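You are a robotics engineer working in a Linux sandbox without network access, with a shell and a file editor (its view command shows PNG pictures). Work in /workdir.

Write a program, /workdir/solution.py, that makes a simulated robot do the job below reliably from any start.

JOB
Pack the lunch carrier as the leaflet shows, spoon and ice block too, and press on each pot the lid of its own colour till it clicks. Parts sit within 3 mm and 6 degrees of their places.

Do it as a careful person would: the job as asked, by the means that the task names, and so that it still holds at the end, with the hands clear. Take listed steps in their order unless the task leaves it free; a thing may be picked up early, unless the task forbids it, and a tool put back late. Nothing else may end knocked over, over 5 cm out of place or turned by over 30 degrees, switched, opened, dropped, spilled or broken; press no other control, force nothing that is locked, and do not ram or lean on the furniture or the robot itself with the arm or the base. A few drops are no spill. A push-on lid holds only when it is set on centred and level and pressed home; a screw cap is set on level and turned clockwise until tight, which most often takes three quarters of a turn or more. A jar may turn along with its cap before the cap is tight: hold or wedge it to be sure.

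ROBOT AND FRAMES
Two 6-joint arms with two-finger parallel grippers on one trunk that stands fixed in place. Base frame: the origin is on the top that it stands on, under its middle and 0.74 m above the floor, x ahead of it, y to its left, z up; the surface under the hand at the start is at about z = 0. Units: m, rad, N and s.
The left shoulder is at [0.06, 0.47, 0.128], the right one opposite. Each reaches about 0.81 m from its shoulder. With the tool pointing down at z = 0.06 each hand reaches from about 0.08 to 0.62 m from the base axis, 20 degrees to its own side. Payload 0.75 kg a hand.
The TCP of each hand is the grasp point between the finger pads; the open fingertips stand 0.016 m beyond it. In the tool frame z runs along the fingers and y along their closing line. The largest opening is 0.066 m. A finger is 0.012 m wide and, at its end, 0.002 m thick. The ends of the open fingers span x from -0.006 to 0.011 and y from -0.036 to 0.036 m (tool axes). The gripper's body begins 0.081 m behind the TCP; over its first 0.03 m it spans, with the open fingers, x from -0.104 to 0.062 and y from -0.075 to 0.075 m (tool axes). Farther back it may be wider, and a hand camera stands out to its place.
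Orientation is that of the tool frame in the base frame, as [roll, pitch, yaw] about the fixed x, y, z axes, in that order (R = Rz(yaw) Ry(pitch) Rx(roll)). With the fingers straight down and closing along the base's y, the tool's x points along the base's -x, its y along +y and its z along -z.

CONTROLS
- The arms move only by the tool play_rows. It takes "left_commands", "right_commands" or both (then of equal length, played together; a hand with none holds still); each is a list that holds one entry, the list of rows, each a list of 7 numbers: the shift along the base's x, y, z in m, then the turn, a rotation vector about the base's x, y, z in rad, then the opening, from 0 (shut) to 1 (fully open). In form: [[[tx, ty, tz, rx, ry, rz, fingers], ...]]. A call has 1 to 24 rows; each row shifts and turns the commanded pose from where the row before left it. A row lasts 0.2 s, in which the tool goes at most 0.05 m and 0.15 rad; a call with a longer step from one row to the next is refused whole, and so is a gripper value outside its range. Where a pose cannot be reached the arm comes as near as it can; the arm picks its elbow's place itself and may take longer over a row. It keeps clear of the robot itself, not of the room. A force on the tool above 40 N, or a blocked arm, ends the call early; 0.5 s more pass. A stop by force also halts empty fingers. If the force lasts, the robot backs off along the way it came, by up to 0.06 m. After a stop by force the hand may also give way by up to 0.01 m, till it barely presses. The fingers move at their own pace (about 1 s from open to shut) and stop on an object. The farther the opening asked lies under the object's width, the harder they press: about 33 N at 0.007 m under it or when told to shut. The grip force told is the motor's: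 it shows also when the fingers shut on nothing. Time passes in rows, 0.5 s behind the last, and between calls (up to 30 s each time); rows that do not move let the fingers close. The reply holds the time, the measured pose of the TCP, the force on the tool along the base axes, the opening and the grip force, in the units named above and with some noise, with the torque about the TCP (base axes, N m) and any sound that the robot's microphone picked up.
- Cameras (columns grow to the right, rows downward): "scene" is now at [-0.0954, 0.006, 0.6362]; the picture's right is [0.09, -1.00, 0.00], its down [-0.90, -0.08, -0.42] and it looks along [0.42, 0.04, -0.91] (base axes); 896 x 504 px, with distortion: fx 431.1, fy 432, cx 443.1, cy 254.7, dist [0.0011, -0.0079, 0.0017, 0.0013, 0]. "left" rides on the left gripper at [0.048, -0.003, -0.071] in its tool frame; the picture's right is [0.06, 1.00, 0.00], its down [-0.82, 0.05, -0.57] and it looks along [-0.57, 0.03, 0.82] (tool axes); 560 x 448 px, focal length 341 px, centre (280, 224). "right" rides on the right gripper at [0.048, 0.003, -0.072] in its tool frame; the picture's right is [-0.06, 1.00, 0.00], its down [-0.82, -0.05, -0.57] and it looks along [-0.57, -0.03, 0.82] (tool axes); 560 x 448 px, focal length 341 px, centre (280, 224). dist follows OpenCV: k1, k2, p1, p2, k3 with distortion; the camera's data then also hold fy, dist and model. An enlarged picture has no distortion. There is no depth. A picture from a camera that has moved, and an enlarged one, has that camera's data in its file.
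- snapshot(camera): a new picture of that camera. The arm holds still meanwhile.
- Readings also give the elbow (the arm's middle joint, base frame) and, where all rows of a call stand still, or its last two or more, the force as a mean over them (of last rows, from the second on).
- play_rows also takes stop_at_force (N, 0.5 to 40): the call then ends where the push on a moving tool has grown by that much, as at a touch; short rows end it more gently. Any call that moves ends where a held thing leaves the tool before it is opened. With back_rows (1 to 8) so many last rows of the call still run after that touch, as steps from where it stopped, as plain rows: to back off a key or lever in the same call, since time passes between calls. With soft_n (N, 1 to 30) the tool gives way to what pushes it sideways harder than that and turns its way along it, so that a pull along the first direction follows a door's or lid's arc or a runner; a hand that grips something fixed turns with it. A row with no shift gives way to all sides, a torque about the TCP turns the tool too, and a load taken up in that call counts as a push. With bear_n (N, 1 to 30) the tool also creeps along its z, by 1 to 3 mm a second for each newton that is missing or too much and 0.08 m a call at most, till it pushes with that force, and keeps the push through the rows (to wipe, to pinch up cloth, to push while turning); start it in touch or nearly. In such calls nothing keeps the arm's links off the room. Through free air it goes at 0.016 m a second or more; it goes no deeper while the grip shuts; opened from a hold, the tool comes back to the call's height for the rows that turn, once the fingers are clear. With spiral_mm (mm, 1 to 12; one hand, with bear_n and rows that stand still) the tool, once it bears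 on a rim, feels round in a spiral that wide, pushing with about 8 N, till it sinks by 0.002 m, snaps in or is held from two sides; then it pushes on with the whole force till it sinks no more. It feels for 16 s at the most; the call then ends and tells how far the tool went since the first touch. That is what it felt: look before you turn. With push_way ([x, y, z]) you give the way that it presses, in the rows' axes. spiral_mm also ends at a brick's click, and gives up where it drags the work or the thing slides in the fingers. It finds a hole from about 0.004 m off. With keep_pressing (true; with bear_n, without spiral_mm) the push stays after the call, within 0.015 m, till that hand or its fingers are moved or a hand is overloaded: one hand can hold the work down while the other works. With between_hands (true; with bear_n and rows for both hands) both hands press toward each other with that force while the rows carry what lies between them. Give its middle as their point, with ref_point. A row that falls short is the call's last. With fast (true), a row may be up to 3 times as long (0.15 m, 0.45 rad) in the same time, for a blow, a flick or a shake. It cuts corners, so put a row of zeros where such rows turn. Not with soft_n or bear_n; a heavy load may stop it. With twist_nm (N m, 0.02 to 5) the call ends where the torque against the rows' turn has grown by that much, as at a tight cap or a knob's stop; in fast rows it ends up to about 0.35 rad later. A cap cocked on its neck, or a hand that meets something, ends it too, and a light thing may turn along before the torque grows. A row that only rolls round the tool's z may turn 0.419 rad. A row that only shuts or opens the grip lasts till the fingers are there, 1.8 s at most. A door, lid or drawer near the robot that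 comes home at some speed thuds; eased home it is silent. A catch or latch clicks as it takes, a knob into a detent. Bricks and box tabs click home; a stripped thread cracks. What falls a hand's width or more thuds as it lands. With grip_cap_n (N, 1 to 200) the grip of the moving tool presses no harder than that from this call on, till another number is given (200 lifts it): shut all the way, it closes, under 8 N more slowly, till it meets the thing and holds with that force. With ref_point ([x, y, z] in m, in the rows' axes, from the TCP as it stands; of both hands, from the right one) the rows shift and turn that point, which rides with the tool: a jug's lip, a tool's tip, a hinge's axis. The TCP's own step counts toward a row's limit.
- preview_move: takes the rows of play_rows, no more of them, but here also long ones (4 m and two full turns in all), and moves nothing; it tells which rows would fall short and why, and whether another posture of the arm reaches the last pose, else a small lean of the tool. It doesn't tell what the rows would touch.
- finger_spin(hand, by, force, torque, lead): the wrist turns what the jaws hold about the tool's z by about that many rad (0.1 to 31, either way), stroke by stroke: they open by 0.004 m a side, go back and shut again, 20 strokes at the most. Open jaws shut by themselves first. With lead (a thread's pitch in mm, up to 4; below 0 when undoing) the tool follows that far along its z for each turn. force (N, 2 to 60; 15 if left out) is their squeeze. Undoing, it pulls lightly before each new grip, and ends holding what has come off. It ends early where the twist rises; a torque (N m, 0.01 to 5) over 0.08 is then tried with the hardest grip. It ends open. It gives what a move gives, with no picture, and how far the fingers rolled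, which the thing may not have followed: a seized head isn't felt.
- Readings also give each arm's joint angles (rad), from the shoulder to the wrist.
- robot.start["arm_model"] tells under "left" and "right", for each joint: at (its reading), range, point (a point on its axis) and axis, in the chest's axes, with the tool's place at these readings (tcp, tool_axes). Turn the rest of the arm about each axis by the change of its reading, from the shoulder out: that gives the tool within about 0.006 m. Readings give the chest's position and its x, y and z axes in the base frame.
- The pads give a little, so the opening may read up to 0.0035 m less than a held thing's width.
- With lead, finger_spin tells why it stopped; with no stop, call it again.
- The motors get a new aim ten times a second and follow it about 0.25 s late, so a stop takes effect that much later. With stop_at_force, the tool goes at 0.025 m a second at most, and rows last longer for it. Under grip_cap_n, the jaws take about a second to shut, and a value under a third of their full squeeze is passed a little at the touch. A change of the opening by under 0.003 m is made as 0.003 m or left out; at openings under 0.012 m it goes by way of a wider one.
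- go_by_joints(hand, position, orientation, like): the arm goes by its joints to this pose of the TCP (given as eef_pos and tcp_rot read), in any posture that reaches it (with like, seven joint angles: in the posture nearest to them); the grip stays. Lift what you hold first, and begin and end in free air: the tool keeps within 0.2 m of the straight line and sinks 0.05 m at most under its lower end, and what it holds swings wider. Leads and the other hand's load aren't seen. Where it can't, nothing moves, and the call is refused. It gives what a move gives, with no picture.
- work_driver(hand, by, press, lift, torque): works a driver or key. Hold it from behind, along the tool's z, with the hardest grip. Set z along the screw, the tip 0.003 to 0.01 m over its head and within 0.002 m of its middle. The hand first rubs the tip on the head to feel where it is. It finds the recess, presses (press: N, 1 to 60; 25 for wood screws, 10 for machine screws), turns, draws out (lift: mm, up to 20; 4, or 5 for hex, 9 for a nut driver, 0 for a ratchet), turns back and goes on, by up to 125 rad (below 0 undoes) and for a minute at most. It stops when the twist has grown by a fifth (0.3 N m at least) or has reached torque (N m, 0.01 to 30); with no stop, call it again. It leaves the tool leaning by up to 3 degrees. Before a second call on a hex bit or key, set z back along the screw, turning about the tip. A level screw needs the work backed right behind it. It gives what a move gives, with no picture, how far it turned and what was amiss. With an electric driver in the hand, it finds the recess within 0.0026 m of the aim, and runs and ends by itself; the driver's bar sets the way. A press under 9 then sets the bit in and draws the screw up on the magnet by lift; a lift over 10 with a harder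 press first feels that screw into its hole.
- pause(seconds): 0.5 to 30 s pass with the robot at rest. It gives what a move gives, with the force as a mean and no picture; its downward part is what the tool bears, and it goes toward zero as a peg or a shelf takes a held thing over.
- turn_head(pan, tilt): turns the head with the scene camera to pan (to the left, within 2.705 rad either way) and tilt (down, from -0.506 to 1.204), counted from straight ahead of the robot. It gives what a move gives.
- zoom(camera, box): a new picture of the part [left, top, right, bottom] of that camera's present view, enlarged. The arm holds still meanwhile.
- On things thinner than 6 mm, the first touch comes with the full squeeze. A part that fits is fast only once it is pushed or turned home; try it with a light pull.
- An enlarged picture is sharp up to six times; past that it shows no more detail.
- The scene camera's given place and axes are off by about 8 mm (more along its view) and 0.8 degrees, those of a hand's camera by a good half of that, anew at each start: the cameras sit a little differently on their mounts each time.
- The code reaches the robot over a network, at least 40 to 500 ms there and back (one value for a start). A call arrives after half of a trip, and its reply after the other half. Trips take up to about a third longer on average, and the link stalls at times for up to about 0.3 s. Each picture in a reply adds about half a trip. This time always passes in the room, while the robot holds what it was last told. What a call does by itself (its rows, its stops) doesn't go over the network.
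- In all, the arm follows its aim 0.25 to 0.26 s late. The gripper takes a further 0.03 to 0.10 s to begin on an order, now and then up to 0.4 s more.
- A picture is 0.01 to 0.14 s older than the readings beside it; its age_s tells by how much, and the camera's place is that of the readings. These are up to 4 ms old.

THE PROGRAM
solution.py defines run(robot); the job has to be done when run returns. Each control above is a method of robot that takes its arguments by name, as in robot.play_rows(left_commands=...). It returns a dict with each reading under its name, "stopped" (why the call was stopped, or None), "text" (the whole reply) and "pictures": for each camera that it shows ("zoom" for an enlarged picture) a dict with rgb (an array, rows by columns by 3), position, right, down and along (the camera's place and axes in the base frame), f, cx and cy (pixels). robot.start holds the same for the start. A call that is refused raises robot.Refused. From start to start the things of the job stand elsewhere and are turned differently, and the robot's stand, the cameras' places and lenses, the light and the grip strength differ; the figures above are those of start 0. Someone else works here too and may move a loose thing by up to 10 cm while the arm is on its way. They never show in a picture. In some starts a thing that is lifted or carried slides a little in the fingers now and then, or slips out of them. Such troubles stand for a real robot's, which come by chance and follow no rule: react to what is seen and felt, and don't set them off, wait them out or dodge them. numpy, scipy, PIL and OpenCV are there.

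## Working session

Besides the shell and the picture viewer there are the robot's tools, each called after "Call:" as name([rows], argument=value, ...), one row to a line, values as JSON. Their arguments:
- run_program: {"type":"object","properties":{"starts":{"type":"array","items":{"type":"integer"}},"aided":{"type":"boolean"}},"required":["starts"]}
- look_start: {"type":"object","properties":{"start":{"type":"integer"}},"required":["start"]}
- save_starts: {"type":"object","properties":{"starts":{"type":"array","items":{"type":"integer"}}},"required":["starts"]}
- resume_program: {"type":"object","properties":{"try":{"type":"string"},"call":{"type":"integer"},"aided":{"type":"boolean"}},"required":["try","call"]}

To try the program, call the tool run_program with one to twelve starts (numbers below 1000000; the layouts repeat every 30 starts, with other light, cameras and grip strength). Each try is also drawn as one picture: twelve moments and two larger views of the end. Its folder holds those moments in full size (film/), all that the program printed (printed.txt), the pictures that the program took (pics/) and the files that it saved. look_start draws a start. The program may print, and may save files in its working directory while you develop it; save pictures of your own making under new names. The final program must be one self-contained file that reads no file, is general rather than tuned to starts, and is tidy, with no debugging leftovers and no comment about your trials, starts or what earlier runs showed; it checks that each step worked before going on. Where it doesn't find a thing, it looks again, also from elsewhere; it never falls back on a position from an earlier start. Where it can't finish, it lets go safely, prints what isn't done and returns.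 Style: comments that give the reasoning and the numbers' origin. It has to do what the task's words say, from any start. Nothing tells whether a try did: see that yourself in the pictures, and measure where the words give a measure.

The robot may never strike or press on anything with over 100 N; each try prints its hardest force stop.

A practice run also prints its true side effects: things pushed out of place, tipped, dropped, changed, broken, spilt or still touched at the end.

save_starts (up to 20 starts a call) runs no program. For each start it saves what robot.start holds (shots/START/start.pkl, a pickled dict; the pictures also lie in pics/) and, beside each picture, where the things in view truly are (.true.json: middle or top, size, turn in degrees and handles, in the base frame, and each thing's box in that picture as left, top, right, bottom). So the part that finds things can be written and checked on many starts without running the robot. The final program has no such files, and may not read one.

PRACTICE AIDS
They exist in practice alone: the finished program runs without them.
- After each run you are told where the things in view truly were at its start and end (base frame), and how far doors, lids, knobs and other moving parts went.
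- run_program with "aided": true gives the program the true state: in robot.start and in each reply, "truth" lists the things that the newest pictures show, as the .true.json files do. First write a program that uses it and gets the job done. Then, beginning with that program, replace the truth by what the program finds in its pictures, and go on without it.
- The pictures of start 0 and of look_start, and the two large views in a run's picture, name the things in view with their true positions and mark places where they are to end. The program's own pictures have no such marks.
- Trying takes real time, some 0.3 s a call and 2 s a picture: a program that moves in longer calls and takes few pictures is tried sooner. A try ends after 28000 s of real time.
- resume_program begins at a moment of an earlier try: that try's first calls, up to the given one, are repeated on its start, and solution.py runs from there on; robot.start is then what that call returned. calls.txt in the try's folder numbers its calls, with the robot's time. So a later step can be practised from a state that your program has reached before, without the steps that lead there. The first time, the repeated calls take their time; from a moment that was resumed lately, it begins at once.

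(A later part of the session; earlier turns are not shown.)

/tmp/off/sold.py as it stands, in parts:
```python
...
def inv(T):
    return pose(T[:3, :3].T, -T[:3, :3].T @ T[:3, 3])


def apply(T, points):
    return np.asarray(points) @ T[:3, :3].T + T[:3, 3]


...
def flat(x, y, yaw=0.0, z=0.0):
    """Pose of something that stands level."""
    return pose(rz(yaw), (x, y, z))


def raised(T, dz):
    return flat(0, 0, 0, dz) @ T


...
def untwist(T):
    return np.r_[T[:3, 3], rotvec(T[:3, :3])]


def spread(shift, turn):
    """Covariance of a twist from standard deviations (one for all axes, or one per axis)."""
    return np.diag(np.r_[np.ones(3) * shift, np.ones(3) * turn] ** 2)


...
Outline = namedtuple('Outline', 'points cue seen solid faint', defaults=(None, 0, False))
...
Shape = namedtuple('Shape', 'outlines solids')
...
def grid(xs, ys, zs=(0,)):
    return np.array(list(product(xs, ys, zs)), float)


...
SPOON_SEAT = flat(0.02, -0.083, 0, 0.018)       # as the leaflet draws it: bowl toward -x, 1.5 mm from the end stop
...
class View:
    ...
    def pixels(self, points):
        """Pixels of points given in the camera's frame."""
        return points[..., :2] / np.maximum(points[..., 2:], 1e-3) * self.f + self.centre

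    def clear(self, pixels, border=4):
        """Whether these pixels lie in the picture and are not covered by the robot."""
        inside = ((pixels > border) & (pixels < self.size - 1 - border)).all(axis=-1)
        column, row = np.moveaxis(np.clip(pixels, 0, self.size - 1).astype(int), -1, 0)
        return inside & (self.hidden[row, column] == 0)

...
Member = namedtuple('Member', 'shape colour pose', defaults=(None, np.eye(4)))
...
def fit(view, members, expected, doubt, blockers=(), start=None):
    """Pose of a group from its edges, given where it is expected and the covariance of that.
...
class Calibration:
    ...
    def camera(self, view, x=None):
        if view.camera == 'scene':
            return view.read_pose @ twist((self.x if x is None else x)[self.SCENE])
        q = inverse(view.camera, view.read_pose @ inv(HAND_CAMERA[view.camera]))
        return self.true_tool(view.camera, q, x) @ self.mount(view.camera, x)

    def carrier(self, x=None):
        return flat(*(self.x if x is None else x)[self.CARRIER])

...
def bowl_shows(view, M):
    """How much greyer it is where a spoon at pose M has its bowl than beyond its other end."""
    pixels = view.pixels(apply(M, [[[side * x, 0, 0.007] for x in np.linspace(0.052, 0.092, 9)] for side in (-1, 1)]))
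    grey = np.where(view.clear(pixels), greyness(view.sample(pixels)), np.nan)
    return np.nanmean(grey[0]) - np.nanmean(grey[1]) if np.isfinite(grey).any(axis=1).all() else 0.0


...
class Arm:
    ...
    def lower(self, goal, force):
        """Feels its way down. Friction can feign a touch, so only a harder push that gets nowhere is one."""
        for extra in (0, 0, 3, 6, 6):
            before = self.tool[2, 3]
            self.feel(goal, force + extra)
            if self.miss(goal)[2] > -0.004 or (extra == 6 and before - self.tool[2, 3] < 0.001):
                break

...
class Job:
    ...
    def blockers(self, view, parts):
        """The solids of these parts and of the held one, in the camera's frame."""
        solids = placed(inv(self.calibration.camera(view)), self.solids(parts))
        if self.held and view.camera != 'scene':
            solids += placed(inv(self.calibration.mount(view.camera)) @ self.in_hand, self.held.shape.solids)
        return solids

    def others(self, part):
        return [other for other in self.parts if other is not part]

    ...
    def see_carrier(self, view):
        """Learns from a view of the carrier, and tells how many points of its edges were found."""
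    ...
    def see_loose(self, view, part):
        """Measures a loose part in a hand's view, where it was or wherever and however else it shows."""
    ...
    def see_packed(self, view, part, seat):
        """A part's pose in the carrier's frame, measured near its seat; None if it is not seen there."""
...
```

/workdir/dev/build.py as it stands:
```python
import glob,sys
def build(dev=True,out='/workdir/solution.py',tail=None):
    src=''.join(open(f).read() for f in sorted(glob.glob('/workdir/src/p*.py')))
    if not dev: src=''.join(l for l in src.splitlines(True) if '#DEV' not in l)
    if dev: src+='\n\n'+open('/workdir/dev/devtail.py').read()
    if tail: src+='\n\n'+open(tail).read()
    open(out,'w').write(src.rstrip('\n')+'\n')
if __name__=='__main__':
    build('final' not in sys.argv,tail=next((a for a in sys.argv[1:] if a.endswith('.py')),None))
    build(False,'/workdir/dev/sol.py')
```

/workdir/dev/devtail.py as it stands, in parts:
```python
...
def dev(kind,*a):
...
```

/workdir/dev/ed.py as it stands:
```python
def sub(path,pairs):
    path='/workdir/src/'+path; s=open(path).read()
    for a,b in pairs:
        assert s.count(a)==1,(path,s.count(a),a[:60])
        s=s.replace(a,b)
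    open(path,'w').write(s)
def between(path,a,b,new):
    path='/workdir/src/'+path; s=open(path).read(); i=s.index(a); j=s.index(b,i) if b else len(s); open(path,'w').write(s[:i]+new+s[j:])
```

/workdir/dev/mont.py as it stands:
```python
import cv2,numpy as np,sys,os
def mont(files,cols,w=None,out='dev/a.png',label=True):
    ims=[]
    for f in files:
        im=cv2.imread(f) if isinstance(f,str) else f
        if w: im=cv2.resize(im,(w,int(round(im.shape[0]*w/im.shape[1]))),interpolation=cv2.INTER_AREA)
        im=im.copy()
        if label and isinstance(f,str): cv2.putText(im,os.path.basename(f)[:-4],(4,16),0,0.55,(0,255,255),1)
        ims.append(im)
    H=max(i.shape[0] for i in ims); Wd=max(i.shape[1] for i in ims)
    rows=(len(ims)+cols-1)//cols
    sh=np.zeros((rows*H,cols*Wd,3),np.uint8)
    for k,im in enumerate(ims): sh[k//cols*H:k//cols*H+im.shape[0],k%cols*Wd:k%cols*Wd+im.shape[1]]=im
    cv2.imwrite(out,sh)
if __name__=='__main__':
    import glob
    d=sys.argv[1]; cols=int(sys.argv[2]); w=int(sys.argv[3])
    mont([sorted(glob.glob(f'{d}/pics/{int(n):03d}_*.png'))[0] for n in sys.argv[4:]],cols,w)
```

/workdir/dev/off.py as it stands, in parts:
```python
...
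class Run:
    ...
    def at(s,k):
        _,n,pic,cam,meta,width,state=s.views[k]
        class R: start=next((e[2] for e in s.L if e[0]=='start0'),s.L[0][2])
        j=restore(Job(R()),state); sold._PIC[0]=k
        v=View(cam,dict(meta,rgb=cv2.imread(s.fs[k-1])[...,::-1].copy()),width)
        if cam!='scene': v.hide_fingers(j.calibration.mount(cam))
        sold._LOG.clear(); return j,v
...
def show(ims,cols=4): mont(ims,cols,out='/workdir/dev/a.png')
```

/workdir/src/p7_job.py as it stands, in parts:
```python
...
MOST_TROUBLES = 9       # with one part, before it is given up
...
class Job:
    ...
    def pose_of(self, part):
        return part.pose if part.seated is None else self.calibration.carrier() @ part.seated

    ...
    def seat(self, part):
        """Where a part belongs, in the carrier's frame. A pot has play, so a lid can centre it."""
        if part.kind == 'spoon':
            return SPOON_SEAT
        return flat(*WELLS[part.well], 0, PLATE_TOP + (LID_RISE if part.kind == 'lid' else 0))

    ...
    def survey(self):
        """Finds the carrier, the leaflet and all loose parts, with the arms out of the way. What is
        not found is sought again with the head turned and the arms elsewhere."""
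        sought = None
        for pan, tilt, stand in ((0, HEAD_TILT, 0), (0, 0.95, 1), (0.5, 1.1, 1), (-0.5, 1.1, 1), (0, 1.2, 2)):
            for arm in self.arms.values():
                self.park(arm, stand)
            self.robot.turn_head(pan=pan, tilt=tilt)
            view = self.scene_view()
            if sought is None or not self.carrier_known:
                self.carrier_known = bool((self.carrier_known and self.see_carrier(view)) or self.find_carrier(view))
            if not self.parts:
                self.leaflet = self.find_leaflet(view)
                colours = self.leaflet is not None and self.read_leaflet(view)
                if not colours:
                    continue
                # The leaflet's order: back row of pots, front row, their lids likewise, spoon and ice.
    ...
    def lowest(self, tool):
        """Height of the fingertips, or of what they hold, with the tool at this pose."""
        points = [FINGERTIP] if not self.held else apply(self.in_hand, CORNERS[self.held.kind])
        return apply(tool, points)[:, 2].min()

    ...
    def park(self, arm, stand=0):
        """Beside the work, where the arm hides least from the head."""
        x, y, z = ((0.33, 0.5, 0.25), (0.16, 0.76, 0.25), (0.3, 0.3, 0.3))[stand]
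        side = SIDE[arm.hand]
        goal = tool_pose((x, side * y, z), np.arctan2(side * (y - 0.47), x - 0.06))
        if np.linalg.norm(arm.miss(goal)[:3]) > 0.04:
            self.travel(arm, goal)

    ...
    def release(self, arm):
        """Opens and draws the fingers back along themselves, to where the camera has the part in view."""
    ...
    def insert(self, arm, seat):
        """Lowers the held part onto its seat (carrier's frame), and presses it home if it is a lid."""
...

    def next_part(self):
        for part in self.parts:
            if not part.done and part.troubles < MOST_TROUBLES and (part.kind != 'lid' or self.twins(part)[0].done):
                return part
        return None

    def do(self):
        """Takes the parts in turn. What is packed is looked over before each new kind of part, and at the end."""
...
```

```bash
cd /workdir; python - <<'E'
import sys; sys.path.insert(0,'/workdir/dev')
from ed import *
sub('p7_job.py',[("""    def next_part(self):
""","""    def leave(self):
        \"\"\"Gets the hands clear. What could not be put away is lowered onto whatever is under it.\"\"\"
        if self.held:
            arm = self.arms[self.grasp.hand]
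            arm.lower(raised(arm.tool, -self.lowest(arm.tool)), 7)
            self.release(arm)
        for arm in self.arms.values():
            self.park(arm)

    def next_part(self):
"""),
("""        try:
            for arm in self.arms.values():
                self.park(arm)
        except (Trouble""","""        try:
            self.leave()
        except (Trouble""")])
E
cat > dev/exp_spoon.py <<'E'

def _run(robot):
    """only the spoon: misplaced several times over, to practise taking it out of the cradles"""
    job=Job(robot); job.survey(); job.parts=[p for p in job.parts]; sp=job.parts[10]; insert=job.insert
    for off in ((-.0045,0),(.007,0),(-.009,0),(0,.006)):
        todo=[off]
        def bad(arm,seat):
            return insert(arm,seat@flat(*todo.pop()) if todo else seat)
        job.insert=bad; sp.troubles=0
        if sp.seated is not None: sp.pose,sp.seated,sp.done=job.pose_of(sp),None,False
        job.next_part=lambda: None if sp.done or sp.troubles>=MOST_TROUBLES else sp
        job.shunned.clear(); dev('say','ROUND',off); job.do(); dev('say','RESULT',sp.done,sp.troubles)
        if not sp.done: break
E
python dev/build.py dev/exp_spoon.py; grep -n "_run" dev/devtail.py
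```

```text
57:_run=run
60:    try: _run(_Robot(robot))
```

Call:
run_program(starts=[6,8,10,13], aided=true)

```text
start 6: the program crashed; ended at 300 s after 105 calls; force stops 0; side effects: none; picture: runs/033_start6/film.png
truly, at the start (base frame, m): lunch carrier middle [0.349, 0.028, 0.014], turned 78.0 degrees; carrot pot middle [0.222, 0.243, 0.022], turned -51.0 degrees; pea pot middle [0.056, 0.116, 0.022], turned 31.0 degrees; plum pot middle [0.384, 0.3, 0.022], turned -81.0 degrees; mango pot middle [0.134, -0.009, 0.022], turned -50.0 degrees; beetroot pot middle [0.536, 0.293, 0.022], turned -15.0 degrees; ice block middle [0.197, 0.409, 0.032], turned 85.0 degrees; feeding spoon middle [0.441, -0.327, 0.006], turned 118.0 degrees; orange pot lid middle [0.308, -0.181, 0.007], turned 54.0 degrees; green pot lid middle [0.126, -0.201, 0.007], turned 5.0 degrees; purple pot lid middle [0.322, -0.289, 0.007], turned -88.0 degrees; yellow pot lid middle [0.249, -0.376, 0.007], turned -153.0 degrees; red pot lid middle [0.149, -0.1, 0.007], turned -136.0 degrees; leaflet middle [0.609, 0.007, 0.133], turned -89.0 degrees
truly, at the end (base frame, m): lunch carrier middle [0.349, 0.028, 0.014], turned 78.0 degrees; carrot pot middle [0.222, 0.243, 0.022], turned -51.0 degrees; pea pot middle [0.056, 0.116, 0.022], turned 31.0 degrees; plum pot middle [0.384, 0.3, 0.022], turned -81.0 degrees; mango pot middle [0.134, -0.009, 0.022], turned -50.0 degrees; beetroot pot middle [0.536, 0.293, 0.022], turned -15.0 degrees; ice block middle [0.197, 0.409, 0.032], turned 85.0 degrees; feeding spoon middle [0.429, 0.003, 0.024], turned 78.0 degrees; orange pot lid middle [0.308, -0.181, 0.007], turned 54.0 degrees; green pot lid middle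 [0.126, -0.201, 0.007], turned 5.0 degrees; purple pot lid middle [0.322, -0.289, 0.007], turned -88.0 degrees; yellow pot lid middle [0.249, -0.376, 0.007], turned -153.0 degrees; red pot lid middle [0.149, -0.1, 0.007], turned -136.0 degrees
the pink spoon does not sit in its place
Not done: orange pot, green pot, purple pot, yellow pot, red pot, orange lid, green lid, purple lid, yellow lid, red lid, blue ice block
no arm has room to move the pink spoon
no arm has room to move the pink spoon
no arm has room to move the pink spoon
no arm has room to move the pink spoon
no arm has room to move the pink spoon
no arm has room to move the pink spoon
no arm has room to move the pink spoon
no arm has room to move the pink spoon
no arm has room to move the pink spoon
Not done: orange pot, green pot, purple pot, yellow pot, red pot, orange lid, green lid, purple lid, yellow lid, red lid, pink spoon, blue ice block
Traceback (most recent call last):
  File "solution.py", line 2002, in run
    _pk.dump(_LOG,open('log.pkl','wb')); _TXT.close(); print('real',round(_tm.time()-t),'cpu',round(_tm.process_time()-c),'pics',_PIC[0])
    ~~~~~~~~^^^^^^^^^^^^^^^^^^^^^^^^^^^
AttributeError: Can't get local object '_run.<locals>.bad'

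start 8: the program crashed; ended at 284 s after 98 calls; force stops 0; side effects: none; picture: runs/033_start8/film.png
truly, at the start (base frame, m): lunch carrier middle [0.327, 0.023, 0.014], turned -89.0 degrees; carrot pot middle [0.275, 0.34, 0.022], turned 61.0 degrees; pea pot middle [0.045, 0.288, 0.022], turned 3.0 degrees; plum pot middle [0.151, -0.073, 0.022], turned 86.0 degrees; mango pot middle [0.352, 0.242, 0.022], turned 121.0 degrees; beetroot pot middle [0.449, 0.255, 0.022], turned -2.0 degrees; ice block middle [0.598, 0.32, 0.032], turned 51.0 degrees; feeding spoon middle [0.5, -0.425, 0.006], turned 86.0 degrees; orange pot lid middle [0.372, -0.282, 0.007], turned -107.0 degrees; green pot lid middle [0.234, -0.236, 0.007], turned 79.0 degrees; purple pot lid middle [0.346, -0.386, 0.007], turned -125.0 degrees; yellow pot lid middle [0.211, -0.399, 0.007], turned 44.0 degrees; red pot lid middle [0.346, -0.159, 0.007], turned 8.0 degrees; leaflet middle [0.586, -0.061, 0.133], turned -82.0 degrees
truly, at the end (base frame, m): lunch carrier middle [0.327, 0.023, 0.014], turned -89.0 degrees; carrot pot middle [0.275, 0.34, 0.022], turned 61.0 degrees; pea pot middle [0.045, 0.288, 0.022], turned 3.0 degrees; plum pot middle [0.151, -0.073, 0.022], turned 86.0 degrees; mango pot middle [0.352, 0.242, 0.022], turned 121.0 degrees; beetroot pot middle [0.449, 0.255, 0.022], turned -2.0 degrees; ice block middle [0.598, 0.32, 0.032], turned 51.0 degrees; feeding spoon middle [0.244, 0.029, 0.024], turned -89.0 degrees; orange pot lid middle [0.372, -0.282, 0.007], turned -107.0 degrees; green pot lid middle [0.234, -0.236, 0.007], turned 79.0 degrees; purple pot lid middle [0.346, -0.386, 0.007], turned -125.0 degrees; yellow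 pot lid middle [0.211, -0.399, 0.007], turned 44.0 degrees; red pot lid middle [0.346, -0.159, 0.007], turned 8.0 degrees
the pink spoon does not sit in its place
Not done: orange pot, green pot, purple pot, yellow pot, red pot, orange lid, green lid, purple lid, yellow lid, red lid, blue ice block
no arm has room to move the pink spoon
no arm has room to move the pink spoon
no arm has room to move the pink spoon
no arm has room to move the pink spoon
no arm has room to move the pink spoon
no arm has room to move the pink spoon
no arm has room to move the pink spoon
no arm has room to move the pink spoon
no arm has room to move the pink spoon
Not done: orange pot, green pot, purple pot, yellow pot, red pot, orange lid, green lid, purple lid, yellow lid, red lid, pink spoon, blue ice block
Traceback (most recent call last):
  File "solution.py", line 2002, in run
    _pk.dump(_LOG,open('log.pkl','wb')); _TXT.close(); print('real',round(_tm.time()-t),'cpu',round(_tm.process_time()-c),'pics',_PIC[0])
    ~~~~~~~~^^^^^^^^^^^^^^^^^^^^^^^^^^^
AttributeError: Can't get local object '_run.<locals>.bad'

start 10: the program crashed; ended at 673 s after 417 calls; force stops 0; side effects: none; picture: runs/033_start10/film.png
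truly, at the start (base frame, m): lunch carrier middle [0.229, -0.135, 0.014], turned -107.0 degrees; carrot pot middle [0.046, 0.145, 0.022], turned 145.0 degrees; pea pot middle [0.403, 0.299, 0.022], turned -163.0 degrees; plum pot middle [0.286, 0.139, 0.022], turned -31.0 degrees; mango pot middle [0.131, 0.277, 0.022], turned 17.0 degrees; beetroot pot middle [0.41, 0.128, 0.022], turned -44.0 degrees; ice block middle [0.22, 0.256, 0.032], turned -90.0 degrees; feeding spoon middle [0.346, -0.464, 0.006], turned -74.0 degrees; orange pot lid middle [0.185, -0.363, 0.007], turned -123.0 degrees; green pot lid middle [0.194, -0.463, 0.007], turned 180.0 degrees; purple pot lid middle [0.543, -0.33, 0.007], turned 18.0 degrees; yellow pot lid middle [0.276, -0.346, 0.007], turned -176.0 degrees; red pot lid middle [0.446, -0.317, 0.007], turned -28.0 degrees; leaflet middle [0.597, -0.017, 0.133], turned -85.0 degrees
truly, at the end (base frame, m): lunch carrier middle [0.229, -0.136, 0.014], turned -107.0 degrees; carrot pot middle [0.046, 0.145, 0.022], turned 145.0 degrees; pea pot middle [0.403, 0.299, 0.022], turned -163.0 degrees; plum pot middle [0.286, 0.139, 0.022], turned -31.0 degrees; mango pot middle [0.131, 0.277, 0.022], turned 17.0 degrees; beetroot pot middle [0.41, 0.128, 0.022], turned -44.0 degrees; ice block middle [0.22, 0.256, 0.032], turned -90.0 degrees; feeding spoon middle [0.137, -0.155, 0.029], turned 73.0 degrees; orange pot lid middle [0.185, -0.363, 0.007], turned -123.0 degrees; green pot lid middle [0.194, -0.463, 0.007], turned 180.0 degrees; purple pot lid middle [0.543, -0.33, 0.007], turned 18.0 degrees; yellow pot lid middle [0.276, -0.346, 0.007], turned -176.0 degrees; red pot lid middle [0.446, -0.317, 0.007], turned -28.0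 degrees
the pink spoon does not sit in its place
Not done: orange pot, green pot, purple pot, yellow pot, red pot, orange lid, green lid, purple lid, yellow lid, red lid, blue ice block
the pink spoon does not go in
Not done: orange pot, green pot, purple pot, yellow pot, red pot, orange lid, green lid, purple lid, yellow lid, red lid, blue ice block
the pink spoon does not sit in its place
the pink spoon does not sit in its place
Not done: orange pot, green pot, purple pot, yellow pot, red pot, orange lid, green lid, purple lid, yellow lid, red lid, blue ice block
the pink spoon does not go in
Not done: orange pot, green pot, purple pot, yellow pot, red pot, orange lid, green lid, purple lid, yellow lid, red lid, blue ice block
Traceback (most recent call last):
  File "solution.py", line 2002, in run
    _pk.dump(_LOG,open('log.pkl','wb')); _TXT.close(); print('real',round(_tm.time()-t),'cpu',round(_tm.process_time()-c),'pics',_PIC[0])
    ~~~~~~~~^^^^^^^^^^^^^^^^^^^^^^^^^^^
AttributeError: Can't get local object '_run.<locals>.bad'

start 13: the program crashed; ended at 729 s after 418 calls; force stops 0; side effects: none; picture: runs/033_start13/film.png
truly, at the start (base frame, m): lunch carrier middle [0.253, -0.066, 0.014], turned -90.0 degrees; carrot pot middle [0.076, 0.296, 0.022], turned 130.0 degrees; pea pot middle [0.296, 0.383, 0.022], turned -90.0 degrees; plum pot middle [0.147, 0.109, 0.022], turned 120.0 degrees; mango pot middle [0.178, 0.266, 0.022], turned 90.0 degrees; beetroot pot middle [0.371, 0.239, 0.022], turned 21.0 degrees; ice block middle [0.399, 0.044, 0.032], turned -20.0 degrees; feeding spoon middle [0.471, -0.327, 0.006], turned 23.0 degrees; orange pot lid middle [0.345, -0.245, 0.007], turned -27.0 degrees; green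 pot lid middle [0.109, -0.289, 0.007], turned -151.0 degrees; purple pot lid middle [0.096, -0.049, 0.007], turned 105.0 degrees; yellow pot lid middle [0.289, -0.446, 0.007], turned 25.0 degrees; red pot lid middle [0.254, -0.347, 0.007], turned 5.0 degrees; leaflet middle [0.553, -0.05, 0.133], turned -93.0 degrees
truly, at the end (base frame, m): lunch carrier middle [0.253, -0.068, 0.014], turned -89.0 degrees; carrot pot middle [0.076, 0.296, 0.022], turned 130.0 degrees; pea pot middle [0.296, 0.383, 0.022], turned -90.0 degrees; plum pot middle [0.147, 0.109, 0.022], turned 120.0 degrees; mango pot middle [0.178, 0.266, 0.022], turned 90.0 degrees; beetroot pot middle [0.371, 0.239, 0.022], turned 21.0 degrees; ice block middle [0.399, 0.044, 0.032], turned -20.0 degrees; feeding spoon middle [0.171, -0.115, 0.029], turned 91.0 degrees; orange pot lid middle [0.345, -0.245, 0.007], turned -27.0 degrees; green pot lid middle [0.109, -0.289, 0.007], turned -151.0 degrees; purple pot lid middle [0.096, -0.049, 0.007], turned 105.0 degrees; yellow pot lid middle [0.289, -0.446, 0.007], turned 25.0 degrees; red pot lid middle [0.254, -0.347, 0.007], turned 5.0 degrees
the pink spoon does not sit in its place
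Not done: orange pot, green pot, purple pot, yellow pot, red pot, orange lid, green lid, purple lid, yellow lid, red lid, blue ice block
the pink spoon does not sit in its place
the pink spoon does not sit in its place
the pink spoon has moved
the pink spoon has moved
the pink spoon has moved
Not done: orange pot, green pot, purple pot, yellow pot, red pot, orange lid, green lid, purple lid, yellow lid, red lid, blue ice block
the pink spoon does not sit in its place
Not done: orange pot, green pot, purple pot, yellow pot, red pot, orange lid, green lid, purple lid, yellow lid, red lid, blue ice block
the pink spoon does not go in
the pink spoon does not sit in its place
Not done: orange pot, green pot, purple pot, yellow pot, red pot, orange lid, green lid, purple lid, yellow lid, red lid, blue ice block
Traceback (most recent call last):
  File "solution.py", line 2002, in run
    _pk.dump(_LOG,open('log.pkl','wb')); _TXT.close(); print('real',round(_tm.time()-t),'cpu',round(_tm.process_time()-c),'pics',_PIC[0])
    ~~~~~~~~^^^^^^^^^^^^^^^^^^^^^^^^^^^
AttributeError: Can't get local object '_run.<locals>.bad'
```

```bash
cd /workdir; cat dev/devtail.py | sed -n 1,70p | cut -c1-200; for s in 6 10 13; do echo == $s; grep -E "ROUND|RESULT|MOVE|TROUBLE|search|survey|\] packed|audit|picked" runs/033_start$s/dev.txt | cut -c1-150 | awk '!/no arm/ || n++<1' | head -42; done
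```

```text
import pickle as _pk, time as _tm, traceback as _tb, copy as _cp
_LOG=[]; _N=[0]; _TXT=open('dev.txt','w'); _PIC=[0]; _JOB=[None]; _TRUTH={}
np.set_printoptions(suppress=True,linewidth=200)
def _state():
    j=_JOB[0]
    if j is None or not hasattr(j,'parts'): return None
    s={k:v for k,v in j.__dict__.items() if k not in ('robot','arms','calibration','parts','held','grasp')}
    s['grasp']=tuple(j.grasp) if j.grasp else None; s['held']=j.parts.index(j.held) if j.held else None
    s['parts']=[{k:v for k,v in p.__dict__.items() if k!='shape'} for p in j.parts]; s['x'],s['P']=j.calibration.x,j.calibration.P
    s['arms']={h:{k:v for k,v in a.__dict__.items() if k not in ('robot','calibration')} for h,a in j.arms.items()}
    return _cp.deepcopy(s)
def dev(kind,*a):
    if kind=='say': _TXT.write(f'[{_N[0]}] '+' '.join(str(x) for x in a)+'\n')
    elif kind=='mark': _LOG.append(('mark',_N[0],a[0],_state()))
    elif kind=='move':
        h,dq,miss,n,st,F=a; _LOG.append(('move',_N[0],)+a)
        _TXT.write(f'[{_N[0]}]   mv {h[0]} n{n} dq {np.round(dq*1e3).astype(int)} miss {np.round(miss[:3]*1e3,1)} {np.round(miss[3:]*1e3).astype(int)} F {F} {"STOP" if st else ""}\n')
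    elif kind=='fit':
        name,v,mem,f,bl,exp=a; e=untwist(inv(exp)@f.pose)
        P=visible_outline(v,mem,f.pose,list(bl))[0] if f.count else np.zeros((0,3))
        _LOG.append(('fit',_N[0],name,v.pic,v.pixels(apply(f.pose,P)).astype(np.float32),f.share,f.count,f.pose,exp))
        _TXT.write(f'[{_N[0]}]   fit {name} pic{v.pic} {f.share:.2f} n{f.count} d {np.round(e[:3]*1e3,1) if f.count else ""} {np.round(e[3:]*1e3).astype(int) if f.count else ""}\n')
    _TXT.flush()
_View=View.__init__
def _vi(self,*a,**k):
    _View(self,*a,**k); self.pic=_PIC[0]
    _LOG.append(('view',_N[0],self.pic,self.camera,{x:y for x,y in a[1].items() if x!='rgb'},self.width,_state()))
View.__init__=_vi
_Job=Job.__init__
def _ji(self,*a): _Job(self,*a); _JOB[0]=self
Job.__init__=_ji
def restore(j,s):
    s=_cp.deepcopy(s); j.calibration.x,j.calibration.P=s.pop('x'),s.pop('P'); j.parts=[]
    for d in s.pop('parts'):
        p=Part(d['kind'],d['colour'],d['well']); p.__dict__.update(d); j.parts.append(p)
    h=s.pop('held'); j.held=None if h is None else j.parts[h]; g=s.pop('grasp'); j.grasp=Grasp(*g) if g else None
    for h,d in s.pop('arms').items(): j.arms[h].__dict__.update(d)
    j.__dict__.update(s); return j
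class _Robot:
    def __init__(s,r): s.r=r; s.start=r.start; s.Refused=r.Refused; _LOG.append(('start',0,s.strip(r.start)))
    def strip(s,r):
        r=dict(r); r['pictures']={k:{a:b for a,b in v.items() if a!='rgb'} for k,v in r.get('pictures',{}).items()}
        T=r.get('truth') or []
        for t in (T['things'] if isinstance(T,dict) else T):
            now=np.r_[np.array(t['centre'])*1e3,t.get('yaw',0),t.get('tilt',0)]; old=_TRUTH.get(t['name'])
            if old is not None and np.abs(now-old).max()>.9: _TXT.write(f'[{_N[0]}]   TRUE {t["name"]} {np.round(now).astype(int)}\n')
            _TRUTH[t['name']]=now
        r.pop('truth',None) if not T else None
        return r
    def __getattr__(s,name):
        def f(**k):
            _N[0]+=1; r=getattr(s.r,name)(**k); _PIC[0]+=len(r.get('pictures',{})); _LOG.append(('call',_N[0],name,k,s.strip(r)))
            for l in r['text'].splitlines():
                if not l.startswith(('left','right','clock','chest','head','stops so','truth')) and name=='play_rows': _TXT.write(f'[{_N[0]}]   TEXT {l[:260].replace("; the commanded pose now lies on 
            return r
        return f
_run=run
def run(robot):
    t=_tm.time(); c=_tm.process_time()
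    try: _run(_Robot(robot))
    except Exception:
        _TXT.write(_tb.format_exc()); print(_tb.format_exc()[-600:])
    finally:
        _pk.dump(_LOG,open('log.pkl','wb')); _TXT.close(); print('real',round(_tm.time()-t),'cpu',round(_tm.process_time()-c),'pics',_PIC[0])
== 6
[5] survey 0 True []
[5] ROUND (-0.0045, 0)
[7] survey 0 True []
[7] MOVE pink spoon right 0.98 15 [0.427 0.027 0.018]
[21] picked pink spoon 0.013 [ 0.3  0.4  0.7 -0.3  2.4  6.8]
[35] packed pink spoon [-5.  -0.6 -0.1  0.  -0.2  1.1]
[35] TROUBLE the pink spoon does not sit in its place
[35] MOVE pink spoon left 0.52 8 [0.428 0.031 0.018]
[48] search pink spoon [(109, 4, 429, 23, 20), (109, 3, 429, 23, 20), (109, 4, 429, 23, 20), (109, 3, 429, 23, 20), (102, 9, 428, 23, 18)]
[51] search pink spoon [(106, 7, 430, 23, 18), (106, 7, 430, 23, 19), (106, 6, 430, 23, 19), (90, 7, 430, 23, 18), (88, 7, 430, 23, 18)]
[54] picked pink spoon 0.013 [-0.2  0.5  0.1  0.   5.6  1.1]
[70] packed pink spoon [-1.2 -0.6  0.1  0.   0.2  6.5]
[75] audit pink spoon [-1.1 -0.3 -0.   0.1  0.   8.1]
[75] RESULT True 0
[75] ROUND (0.007, 0)
[78] search pink spoon [(281, 0, 444, 27, 0), (274, 0, 444, 27, 0), (274, 0, 444, 27, 0), (240, 7, 423, 27, 25), (235, 6, 424, 27, 23)]
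[78] survey 0 True []
[78] TROUBLE no arm has room to move the pink spoon
[81] search pink spoon [(281, 0, 444, 28, 0), (279, 0, 444, 27, 0), (279, 0, 444, 27, 0), (240, 7, 423, 27, 25), (237, 6, 424, 27, 24)]
[81] survey 0 True []
[84] search pink spoon [(281, 0, 444, 28, 0), (279, 0, 444, 27, 0), (279, 0, 444, 27, 0), (240, 7, 423, 27, 25), (237, 6, 424, 27, 24)]
[84] survey 0 True []
[87] search pink spoon [(272, 0, 444, 28, 0), (272, 0, 444, 27, 0), (272, 0, 444, 28, 0), (234, 7, 423, 27, 25), (231, 7, 424, 27, 24)]
[87] survey 0 True []
[90] search pink spoon [(281, 0, 444, 28, 0), (281, 0, 444, 28, 0), (276, 0, 444, 27, 0), (240, 7, 423, 27, 25), (223, 6, 425, 27, 22)]
[90] survey 0 True []
[93] search pink spoon [(274, 0, 444, 28, 0), (272, 0, 444, 28, 0), (272, 0, 444, 28, 0), (234, 7, 423, 27, 25), (231, 7, 424, 27, 24)]
[93] survey 0 True []
[96] search pink spoon [(281, 0, 444, 28, 0), (281, 0, 444, 28, 0), (281, 0, 444, 28, 0), (240, 7, 423, 27, 25), (236, 6, 424, 27, 24)]
[96] survey 0 True []
[99] search pink spoon [(274, 0, 444, 28, 0), (274, 0, 444, 28, 0), (272, 0, 444, 28, 0), (234, 7, 423, 27, 25), (230, 7, 424, 27, 24)]
[99] survey 0 True []
[102] search pink spoon [(276, 0, 444, 28, 0), (276, 0, 444, 28, 0), (271, 0, 444, 28, 0), (239, 7, 423, 27, 25), (235, 7, 424, 27, 24)]
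[102] survey 0 True []
[105] search pink spoon [(274, 0, 444, 28, 0), (274, 0, 444, 28, 0), (274, 0, 444, 28, 0), (234, 7, 423, 27, 25), (230, 7, 424, 27, 24)]
[105] survey 0 True []
[105] RESULT False 9
== 10
[5] survey 0 True []
[5] ROUND (-0.0045, 0)
[7] survey 0 True []
[7] MOVE pink spoon right 0.1 0 [ 0.143 -0.116  0.018]
[21] picked pink spoon 0.0129 [ 1.  -0.5  1.1 -1.5 -3.4 -6.5]
[32] packed pink spoon [-5.9 -0.3  0.1  0.1 -0.  -1.7]
[32] TROUBLE the pink spoon does not sit in its place
[32] MOVE pink spoon left 0.66 -15 [ 0.135 -0.12   0.018]
[47] search pink spoon [(147, 3, 140, -116, 20), (141, 3, 140, -116, 20), (141, 3, 140, -116, 20), (86, 3, 141, -115, 20), (77, 4, 143, -109, 23)]
[50] search pink spoon [(86, 3, 141, -115, 20), (86, 4, 141, -116, 20), (84, 4, 141, -115, 20), (84, 3, 142, -111, 23), (84, 3, 142, -111, 23)]
[52] picked pink spoon 0.0129 [-1.2 -0.7 -1.8  2.1  1.5 -1.4]
[81] packed pink spoon [-1.1 -0.1  0.1  0.  -0.1 -1.4]
[87] audit pink spoon [-0.6 -0.2 -0.   0.2  0.  -0.3]
[87] RESULT True 0
[87] ROUND (0.007, 0)
[90] search pink spoon [(242, 16, 133, -117, 40), (235, 0, 147, -124, 0), (231, 17, 132, -116, 42), (230, 0, 147, -124, 0), (226, 0, 147, -124, 0)]
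[90] survey 0 True []
[90] MOVE pink spoon right 0.61 8 [ 0.14  -0.123  0.018]
[98] search pink spoon [(76, 5, 141, -120, 21), (72, 0, 141, -119, 21), (72, 0, 141, -119, 21), (72, 5, 140, -122, 21), (70, 6, 140, -120, 19)]
[101] search pink spoon [(65, 4, 142, -119, 20), (65, 4, 142, -119, 20), (64, 1, 141, -120, 19), (63, 2, 141, -119, 20), (62, 2, 141, -119, 20)]
[103] picked pink spoon 0.013 [-0.3 -0.5  0.4  3.2  3.4  4.3]
[151] TROUBLE the pink spoon does not go in
[156] survey 0 True []
[166] search pink spoon [(250, 0, 485, -449, 1), (250, 0, 485, -449, 1), (250, 0, 485, -449, 1), (95, 0, 485, -449, 1), (95, 0, 485, -449, 1)]
[166] MOVE pink spoon right 0.59 -15 [ 0.141 -0.122  0.018]
[170] search pink spoon [(217, 0, 484, -450, 1), (217, 0, 484, -450, 1), (213, 0, 484, -450, 1), (74, 0, 487, -450, 0), (74, 0, 486, -450, 0)]
[175] picked pink spoon 0.0127 [ 1.   0.2  0.6 -0.8 -5.   2.4]
[190] packed pink spoon [-0.6  1.2  0.1 -0.4 -0.2  4.9]
[196] audit pink spoon [-0.8  1.7 -0.   0.2 -0.  24. ]
[196] RESULT True 0
[196] ROUND (-0.009, 0)
[199] search pink spoon [(321, 0, 148, -125, 0), (321, 0, 148, -125, 0), (315, 0, 148, -125, 0), (264, 5, 143, -122, 13), (264, 4, 143, -121, 13)]
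[199] survey 0 True []
[199] MOVE pink spoon right 13.77 0 [ 0.14  -0.121  0.018]
[203] search pink spoon [(123, 8, 141, -120, 21), (123, 8, 141, -120, 22), (123, 8, 141, -120, 22), (123, 10, 140, -120, 21), (120, 8, 141, -120, 21)]
[206] search pink spoon [(113, 4, 140, -122, 23), (113, 4, 140, -122, 23), (113, 5, 140, -121, 22), (113, 5, 140, -121, 22), (113, 5, 141, -121, 22)]
[210] picked pink spoon 0.0129 [-1.  -1.5 -1.6 -9.6  5.1  1.9]
[224] packed pink spoon [-8.3 -0.3  0.1  0.1  0.   0.3]
[224] TROUBLE the pink spoon does not sit in its place
[224] MOVE pink spoon left 0.72 -15 [ 0.14  -0.121  0.018]
[234] search pink spoon [(106, 5, 142, -111, 20), (98, 3, 142, -111, 21), (92, 7, 143, -106, 22), (91, 7, 143, -106, 22), (90, 6, 141, -112, 20)]
[236] picked pink spoon 0.0129 [-0.  -1.1  1.5 -4.2  2.   3.7]
== 13
[5] survey 0 True []
[5] ROUND (-0.0045, 0)
[7] survey 0 True []
[7] MOVE pink spoon right 2.45 -22 [ 0.168 -0.081  0.018]
[22] picked pink spoon 0.0127 [-0.6 -0.  -0.2  6.2  2.3 -0.8]
[33] packed pink spoon [-2.4  0.5  0.1 -0.   0.  -1.8]
[33] TROUBLE the pink spoon does not sit in its place
[33] MOVE pink spoon right 0.07 0 [ 0.17  -0.087  0.018]
[39] search pink spoon [(135, 3, 171, -87, 19), (124, 7, 170, -86, 18), (76, 2, 171, -90, 21), (76, 2, 171, -90, 21), (66, 2, 171, -90, 21)]
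[42] search pink spoon [(106, 3, 170, -86, 19), (106, 3, 171, -86, 19), (97, 3, 171, -86, 19), (94, 3, 171, -86, 19), (87, 1, 170, -89, 20)]
[45] search pink spoon [(107, 4, 170, -85, 19), (104, 4, 170, -85, 19), (104, 2, 170, -89, 20), (104, 2, 170, -89, 20), (102, 7, 170, -85, 18)]
[47] picked pink spoon 0.0127 [ 0.7  1.7  1.6  1.1 -1.9 -0.8]
[61] packed pink spoon [-0.8  0.6  0.1  0.  -0.1 -1.4]
[67] audit pink spoon [-1.1  0.3 -0.   0.1  0.  -1.4]
[67] RESULT True 0
[67] ROUND (0.007, 0)
[70] search pink spoon [(277, 0, 177, -87, 0), (272, 0, 177, -87, 0), (272, 0, 177, -87, 0), (240, 5, 167, -85, 23), (235, 5, 168, -85, 23)]
[70] survey 0 True []
[70] MOVE pink spoon right 13.83 0 [ 0.17  -0.087  0.018]
[74] search pink spoon [(87, 4, 170, -85, 19), (86, 3, 170, -85, 19), (84, 4, 171, -86, 18), (84, 4, 171, -86, 17), (84, 4, 171, -86, 17)]
[77] search pink spoon [(119, 2, 170, -82, 20), (119, 2, 170, -82, 20), (117, 2, 170, -82, 20), (117, 2, 170, -82, 20), (115, 3, 170, -85, 19)]
[80] search pink spoon [(92, 3, 170, -85, 19), (92, 3, 170, -85, 19), (91, 3, 170, -85, 19), (88, 3, 170, -85, 19), (88, 3, 170, -85, 19)]
[83] search pink spoon [(105, 3, 170, -86, 19), (105, 3, 170, -86, 19), (105, 3, 170, -86, 19), (104, 2, 170, -82, 20), (104, 2, 170, -82, 20)]
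[85] picked pink spoon 0.0127 [ 0.4  1.7  0.8 -0.8 -2.2 -1.8]
[118] packed pink spoon [ 3.6  0.8  0.1  0.  -0.1  6.7]
[118] TROUBLE the pink spoon does not sit in its place
[118] MOVE pink spoon left 0.23 -8 [ 0.17  -0.087  0.018]
[133] search pink spoon [(87, 5, 171, -89, 23), (87, 8, 170, -90, 22), (84, 8, 170, -85, 24), (83, 8, 170, -86, 24), (82, 7, 171, -86, 24)]
[135] picked pink spoon 0.013 [ 1.   0.5 -0.4  9.7 -0.9 -2.1]
[149] packed pink spoon [ 8.2  0.6  0.1 -0.3  0.1 -2.5]
[149] TROUBLE the pink spoon does not sit in its place
[149] MOVE pink spoon right 0.92 15 [ 0.171 -0.087  0.018]
[156] search pink spoon [(100, 11, 172, -88, 19), (98, 12, 170, -88, 19), (97, 11, 170, -88, 19), (97, 11, 172, -88, 19), (97, 10, 172, -88, 19)]
[159] search pink spoon [(147, 9, 171, -88, 18), (147, 9, 171, -88, 19), (147, 9, 171, -88, 19), (145, 9, 171, -88, 18), (142, 6, 171, -86, 22)]
[162] search pink spoon [(150, 7, 171, -88, 19), (150, 7, 171, -88, 19), (148, 8, 171, -88, 19), (148, 7, 171, -88, 19), (148, 9, 171, -88, 19)]
[162] TROUBLE the pink spoon has moved
[162] MOVE pink spoon right 1.96 -22 [ 0.171 -0.087  0.018]
[171] search pink spoon [(122, 5, 172, -89, 20), (120, 6, 172, -89, 20), (118, 6, 172, -89, 20), (116, 6, 172, -88, 20), (113, 12, 172, -95, 24)]
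[171] TROUBLE the pink spoon has moved
[171] MOVE pink spoon right 1.27 22 [ 0.171 -0.087  0.018]
[176] search pink spoon [(161, 8, 171, -89, 20), (161, 8, 171, -89, 20), (161, 8, 171, -89, 20), (161, 8, 171, -89, 20), (161, 8, 171, -89, 20)]
[176] TROUBLE the pink spoon has moved
```

```bash
cd /workdir; cat > dev/t_bowl.py <<'E'
from off import *
import glob
def oval(hx,hy,z,x): 
    a=np.linspace(0,2*np.pi,32,endpoint=False); return np.c_[x+hx*np.cos(a),hy*np.sin(a),np.full(32,z)]
ims=[]
for name,kinds in (('031_start243',('pink spoon','packed pink spoon')),('031_start240',('pink spoon','packed pink spoon')),('028_start229',('pink spoon','packed pink spoon'))):
    r=Run(name); ks=[]
    for kind in kinds: ks+=sorted({e[3] for e in r.L if e[0]=='fit' and e[2]==kind})[:2]
    for k in ks:
        j,v=r.at(k); sp=[p for p in j.parts if p.kind=='spoon'][0]
        if any(e[2]=='pink spoon' for e in r.fits[k]): j.see_loose(v,sp); T=sp.pose
        else: j.see_carrier(v); T=j.calibration.carrier()@j.see_packed(v,sp,SPOON_SEAT)
        M=inv(j.calibration.camera(v))@T; c=v.pixels(apply(M,[-0.073,0,0.006])); h=0.036*v.f/apply(M,[-0.073,0,0.006])[2]; s=200/h
        A=np.array([[s,0,200-s*c[0]],[0,s,200-s*c[1]]]); im=cv2.warpAffine(np.uint8(np.clip(v.rgb,0,255))[...,::-1].copy(),A,(400,400),flags=cv2.INTER_CUBIC)
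        for P,col in ((oval(.016,.012,.012,-.081),(255,255,0)),(oval(.0115,.0085,.0,-.081),(255,0,255)),(grid(np.linspace(-.065,-.045,7),(-.004,.004),(0.008,)),(0,255,0))):
            for p in v.pixels(apply(M,P)): cv2.circle(im,tuple(np.round((A@np.r_[p,1])*16).astype(int)),18,col,-1,cv2.LINE_AA,4)
        ims.append(im)
show(ims,4)
E
cd dev; python t_bowl.py
```

```text
(no output)
```

View /workdir/dev/a.png

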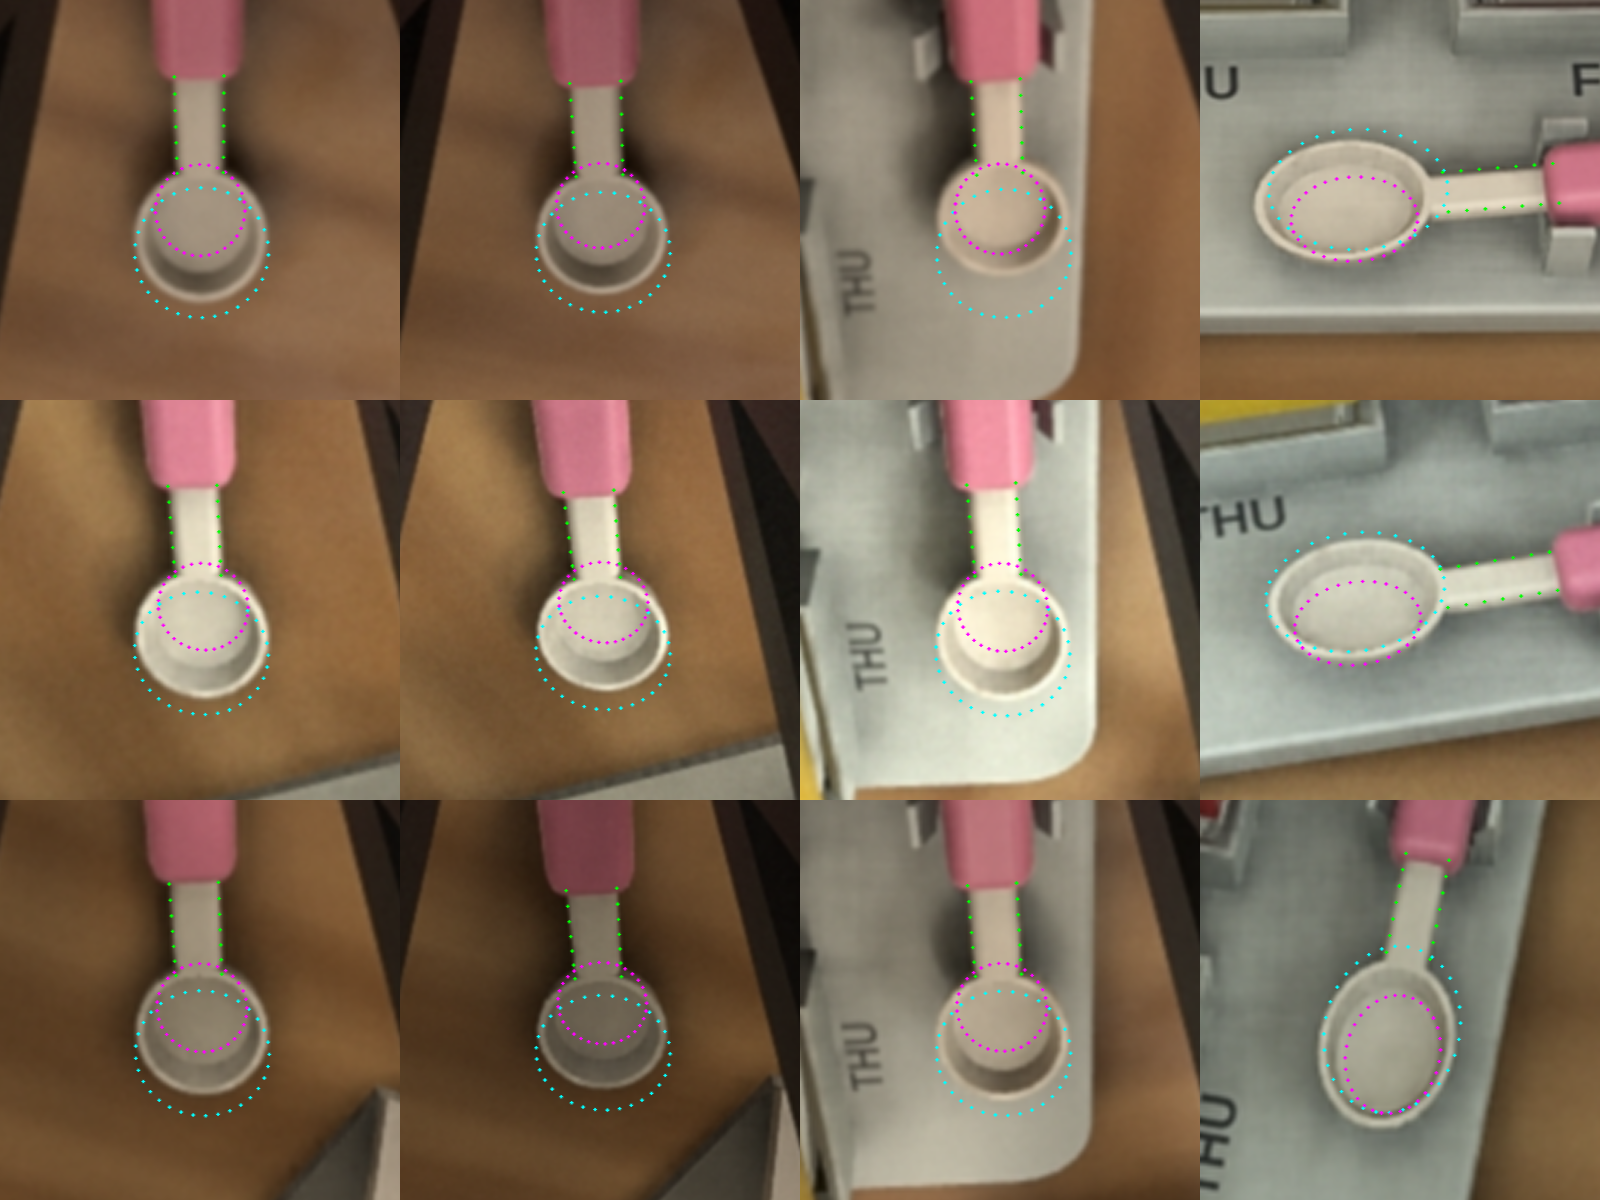

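```bash
cd /workdir; cat > dev/t_bowl2.py <<'E'
from off import *
import glob,collections
def oval(hx,hy,z,x): 
    a=np.linspace(0,2*np.pi,32,endpoint=False); return np.c_[x+hx*np.cos(a),hy*np.sin(a),np.full(32,z)]
B=Shape([Outline(oval(.0158,.0118,.008,-.081),'rim',lambda X,eye:X[:,0]<-0.068),
         Outline(grid((-.066,-.045),(-.004,.004),(.007,)),'rim',lambda X,eye:(abs(X[:,0]+.0555)<.0085))],[])
res=collections.defaultdict(list); rng=np.random.default_rng(1); D=[]
for d in sorted(sum([glob.glob('/workdir/runs/%s_*'%p) for p in ['02[678]','031']],[])):
    r=Run(os.path.basename(d)); done=set()
    for e in r.L:
        if e[0]!='fit' or e[2] not in('pink spoon','packed pink spoon') or e[3] in done or e[3]>len(r.fs) or '027_start8' in d: continue
        done.add(e[3]); j,v=r.at(e[3]); sp=[p for p in j.parts if p.kind=='spoon'][0]
        if e[2]=='pink spoon': j.see_loose(v,sp); T=sp.pose
        else: j.see_carrier(v); T=j.calibration.carrier()@j.see_packed(v,sp,SPOON_SEAT)
        M=inv(j.calibration.camera(v))@T; bl=j.blockers(v,j.others(sp)); row=[]
        for yaw in (0,np.pi):
            f=fit(v,[Member(B)],M@flat(0,0,yaw),spread(0.002,0.005),bl); row+=[f.share,f.count,f.count/max(f.share,1e-9)]
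            if yaw==0 and f.share>.8: D.append(untwist(inv(M)@f.pose)[:3]*1e3)
        res[(e[2],v.camera=='scene')].append(row+[bowl_shows(v,M),os.path.basename(d)[-12:],e[3]])
print(np.median(D,axis=0).round(2))
for k,rows in res.items():
    A=np.array([x[:7] for x in rows]); print(k,len(A))
    for name,i in (('bowl',0),('other',3)):
        m=A[:,i+2]>=15; print('  ',name,m.sum(),'share',np.percentile(A[m,i],[0,5,25,50,75,95,100]).round(2) if m.any() else '','count',np.percentile(A[m,i+1],[0,5,50,95,100]) if m.any() else '')
    print('   grey',np.percentile(A[:,6],[0,5,50,95,100]).round(2), [(x[7],x[8],round(x[0],2),x[1]) for x in rows if x[2]>=15 and x[0]<.6][:6])
E
cd dev; python t_bowl2.py
```

```text
[ 1.36 -0.05  1.07]
('pink spoon', False) 93
   bowl 70 share [0.77 0.8  0.87 0.94 0.97 1.   1.  ] count [16.   20.45 30.   42.55 55.  ]
   other 16 share [0.03 0.03 0.03 0.07 0.1  0.16 0.2 ] count [1.   1.   2.   4.25 5.  ]
   grey [0.   0.   0.   0.28 0.31] []
('packed pink spoon', False) 35
   bowl 32 share [0.75 0.76 0.85 0.9  0.93 0.97 1.  ] count [16.   20.55 27.5  32.45 38.  ]
   other 6 share [0.03 0.04 0.07 0.09 0.09 0.17 0.2 ] count [1.   1.   3.   4.75 5.  ]
   grey [-0.07 -0.06 -0.05  0.    0.02] []
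('packed pink spoon', True) 71
   bowl 71 share [0.57 0.61 0.65 0.74 0.84 0.92 0.94] count [19.  22.  28.  33.5 36. ]
   other 39 share [0.02 0.02 0.04 0.07 0.12 0.17 0.19] count [1. 1. 3. 6. 6.]
   grey [-0.07 -0.07 -0.06 -0.03 -0.01] [('028_start224', 89, np.float64(0.59), 26), ('031_start241', 92, np.float64(0.57), 23)]
```

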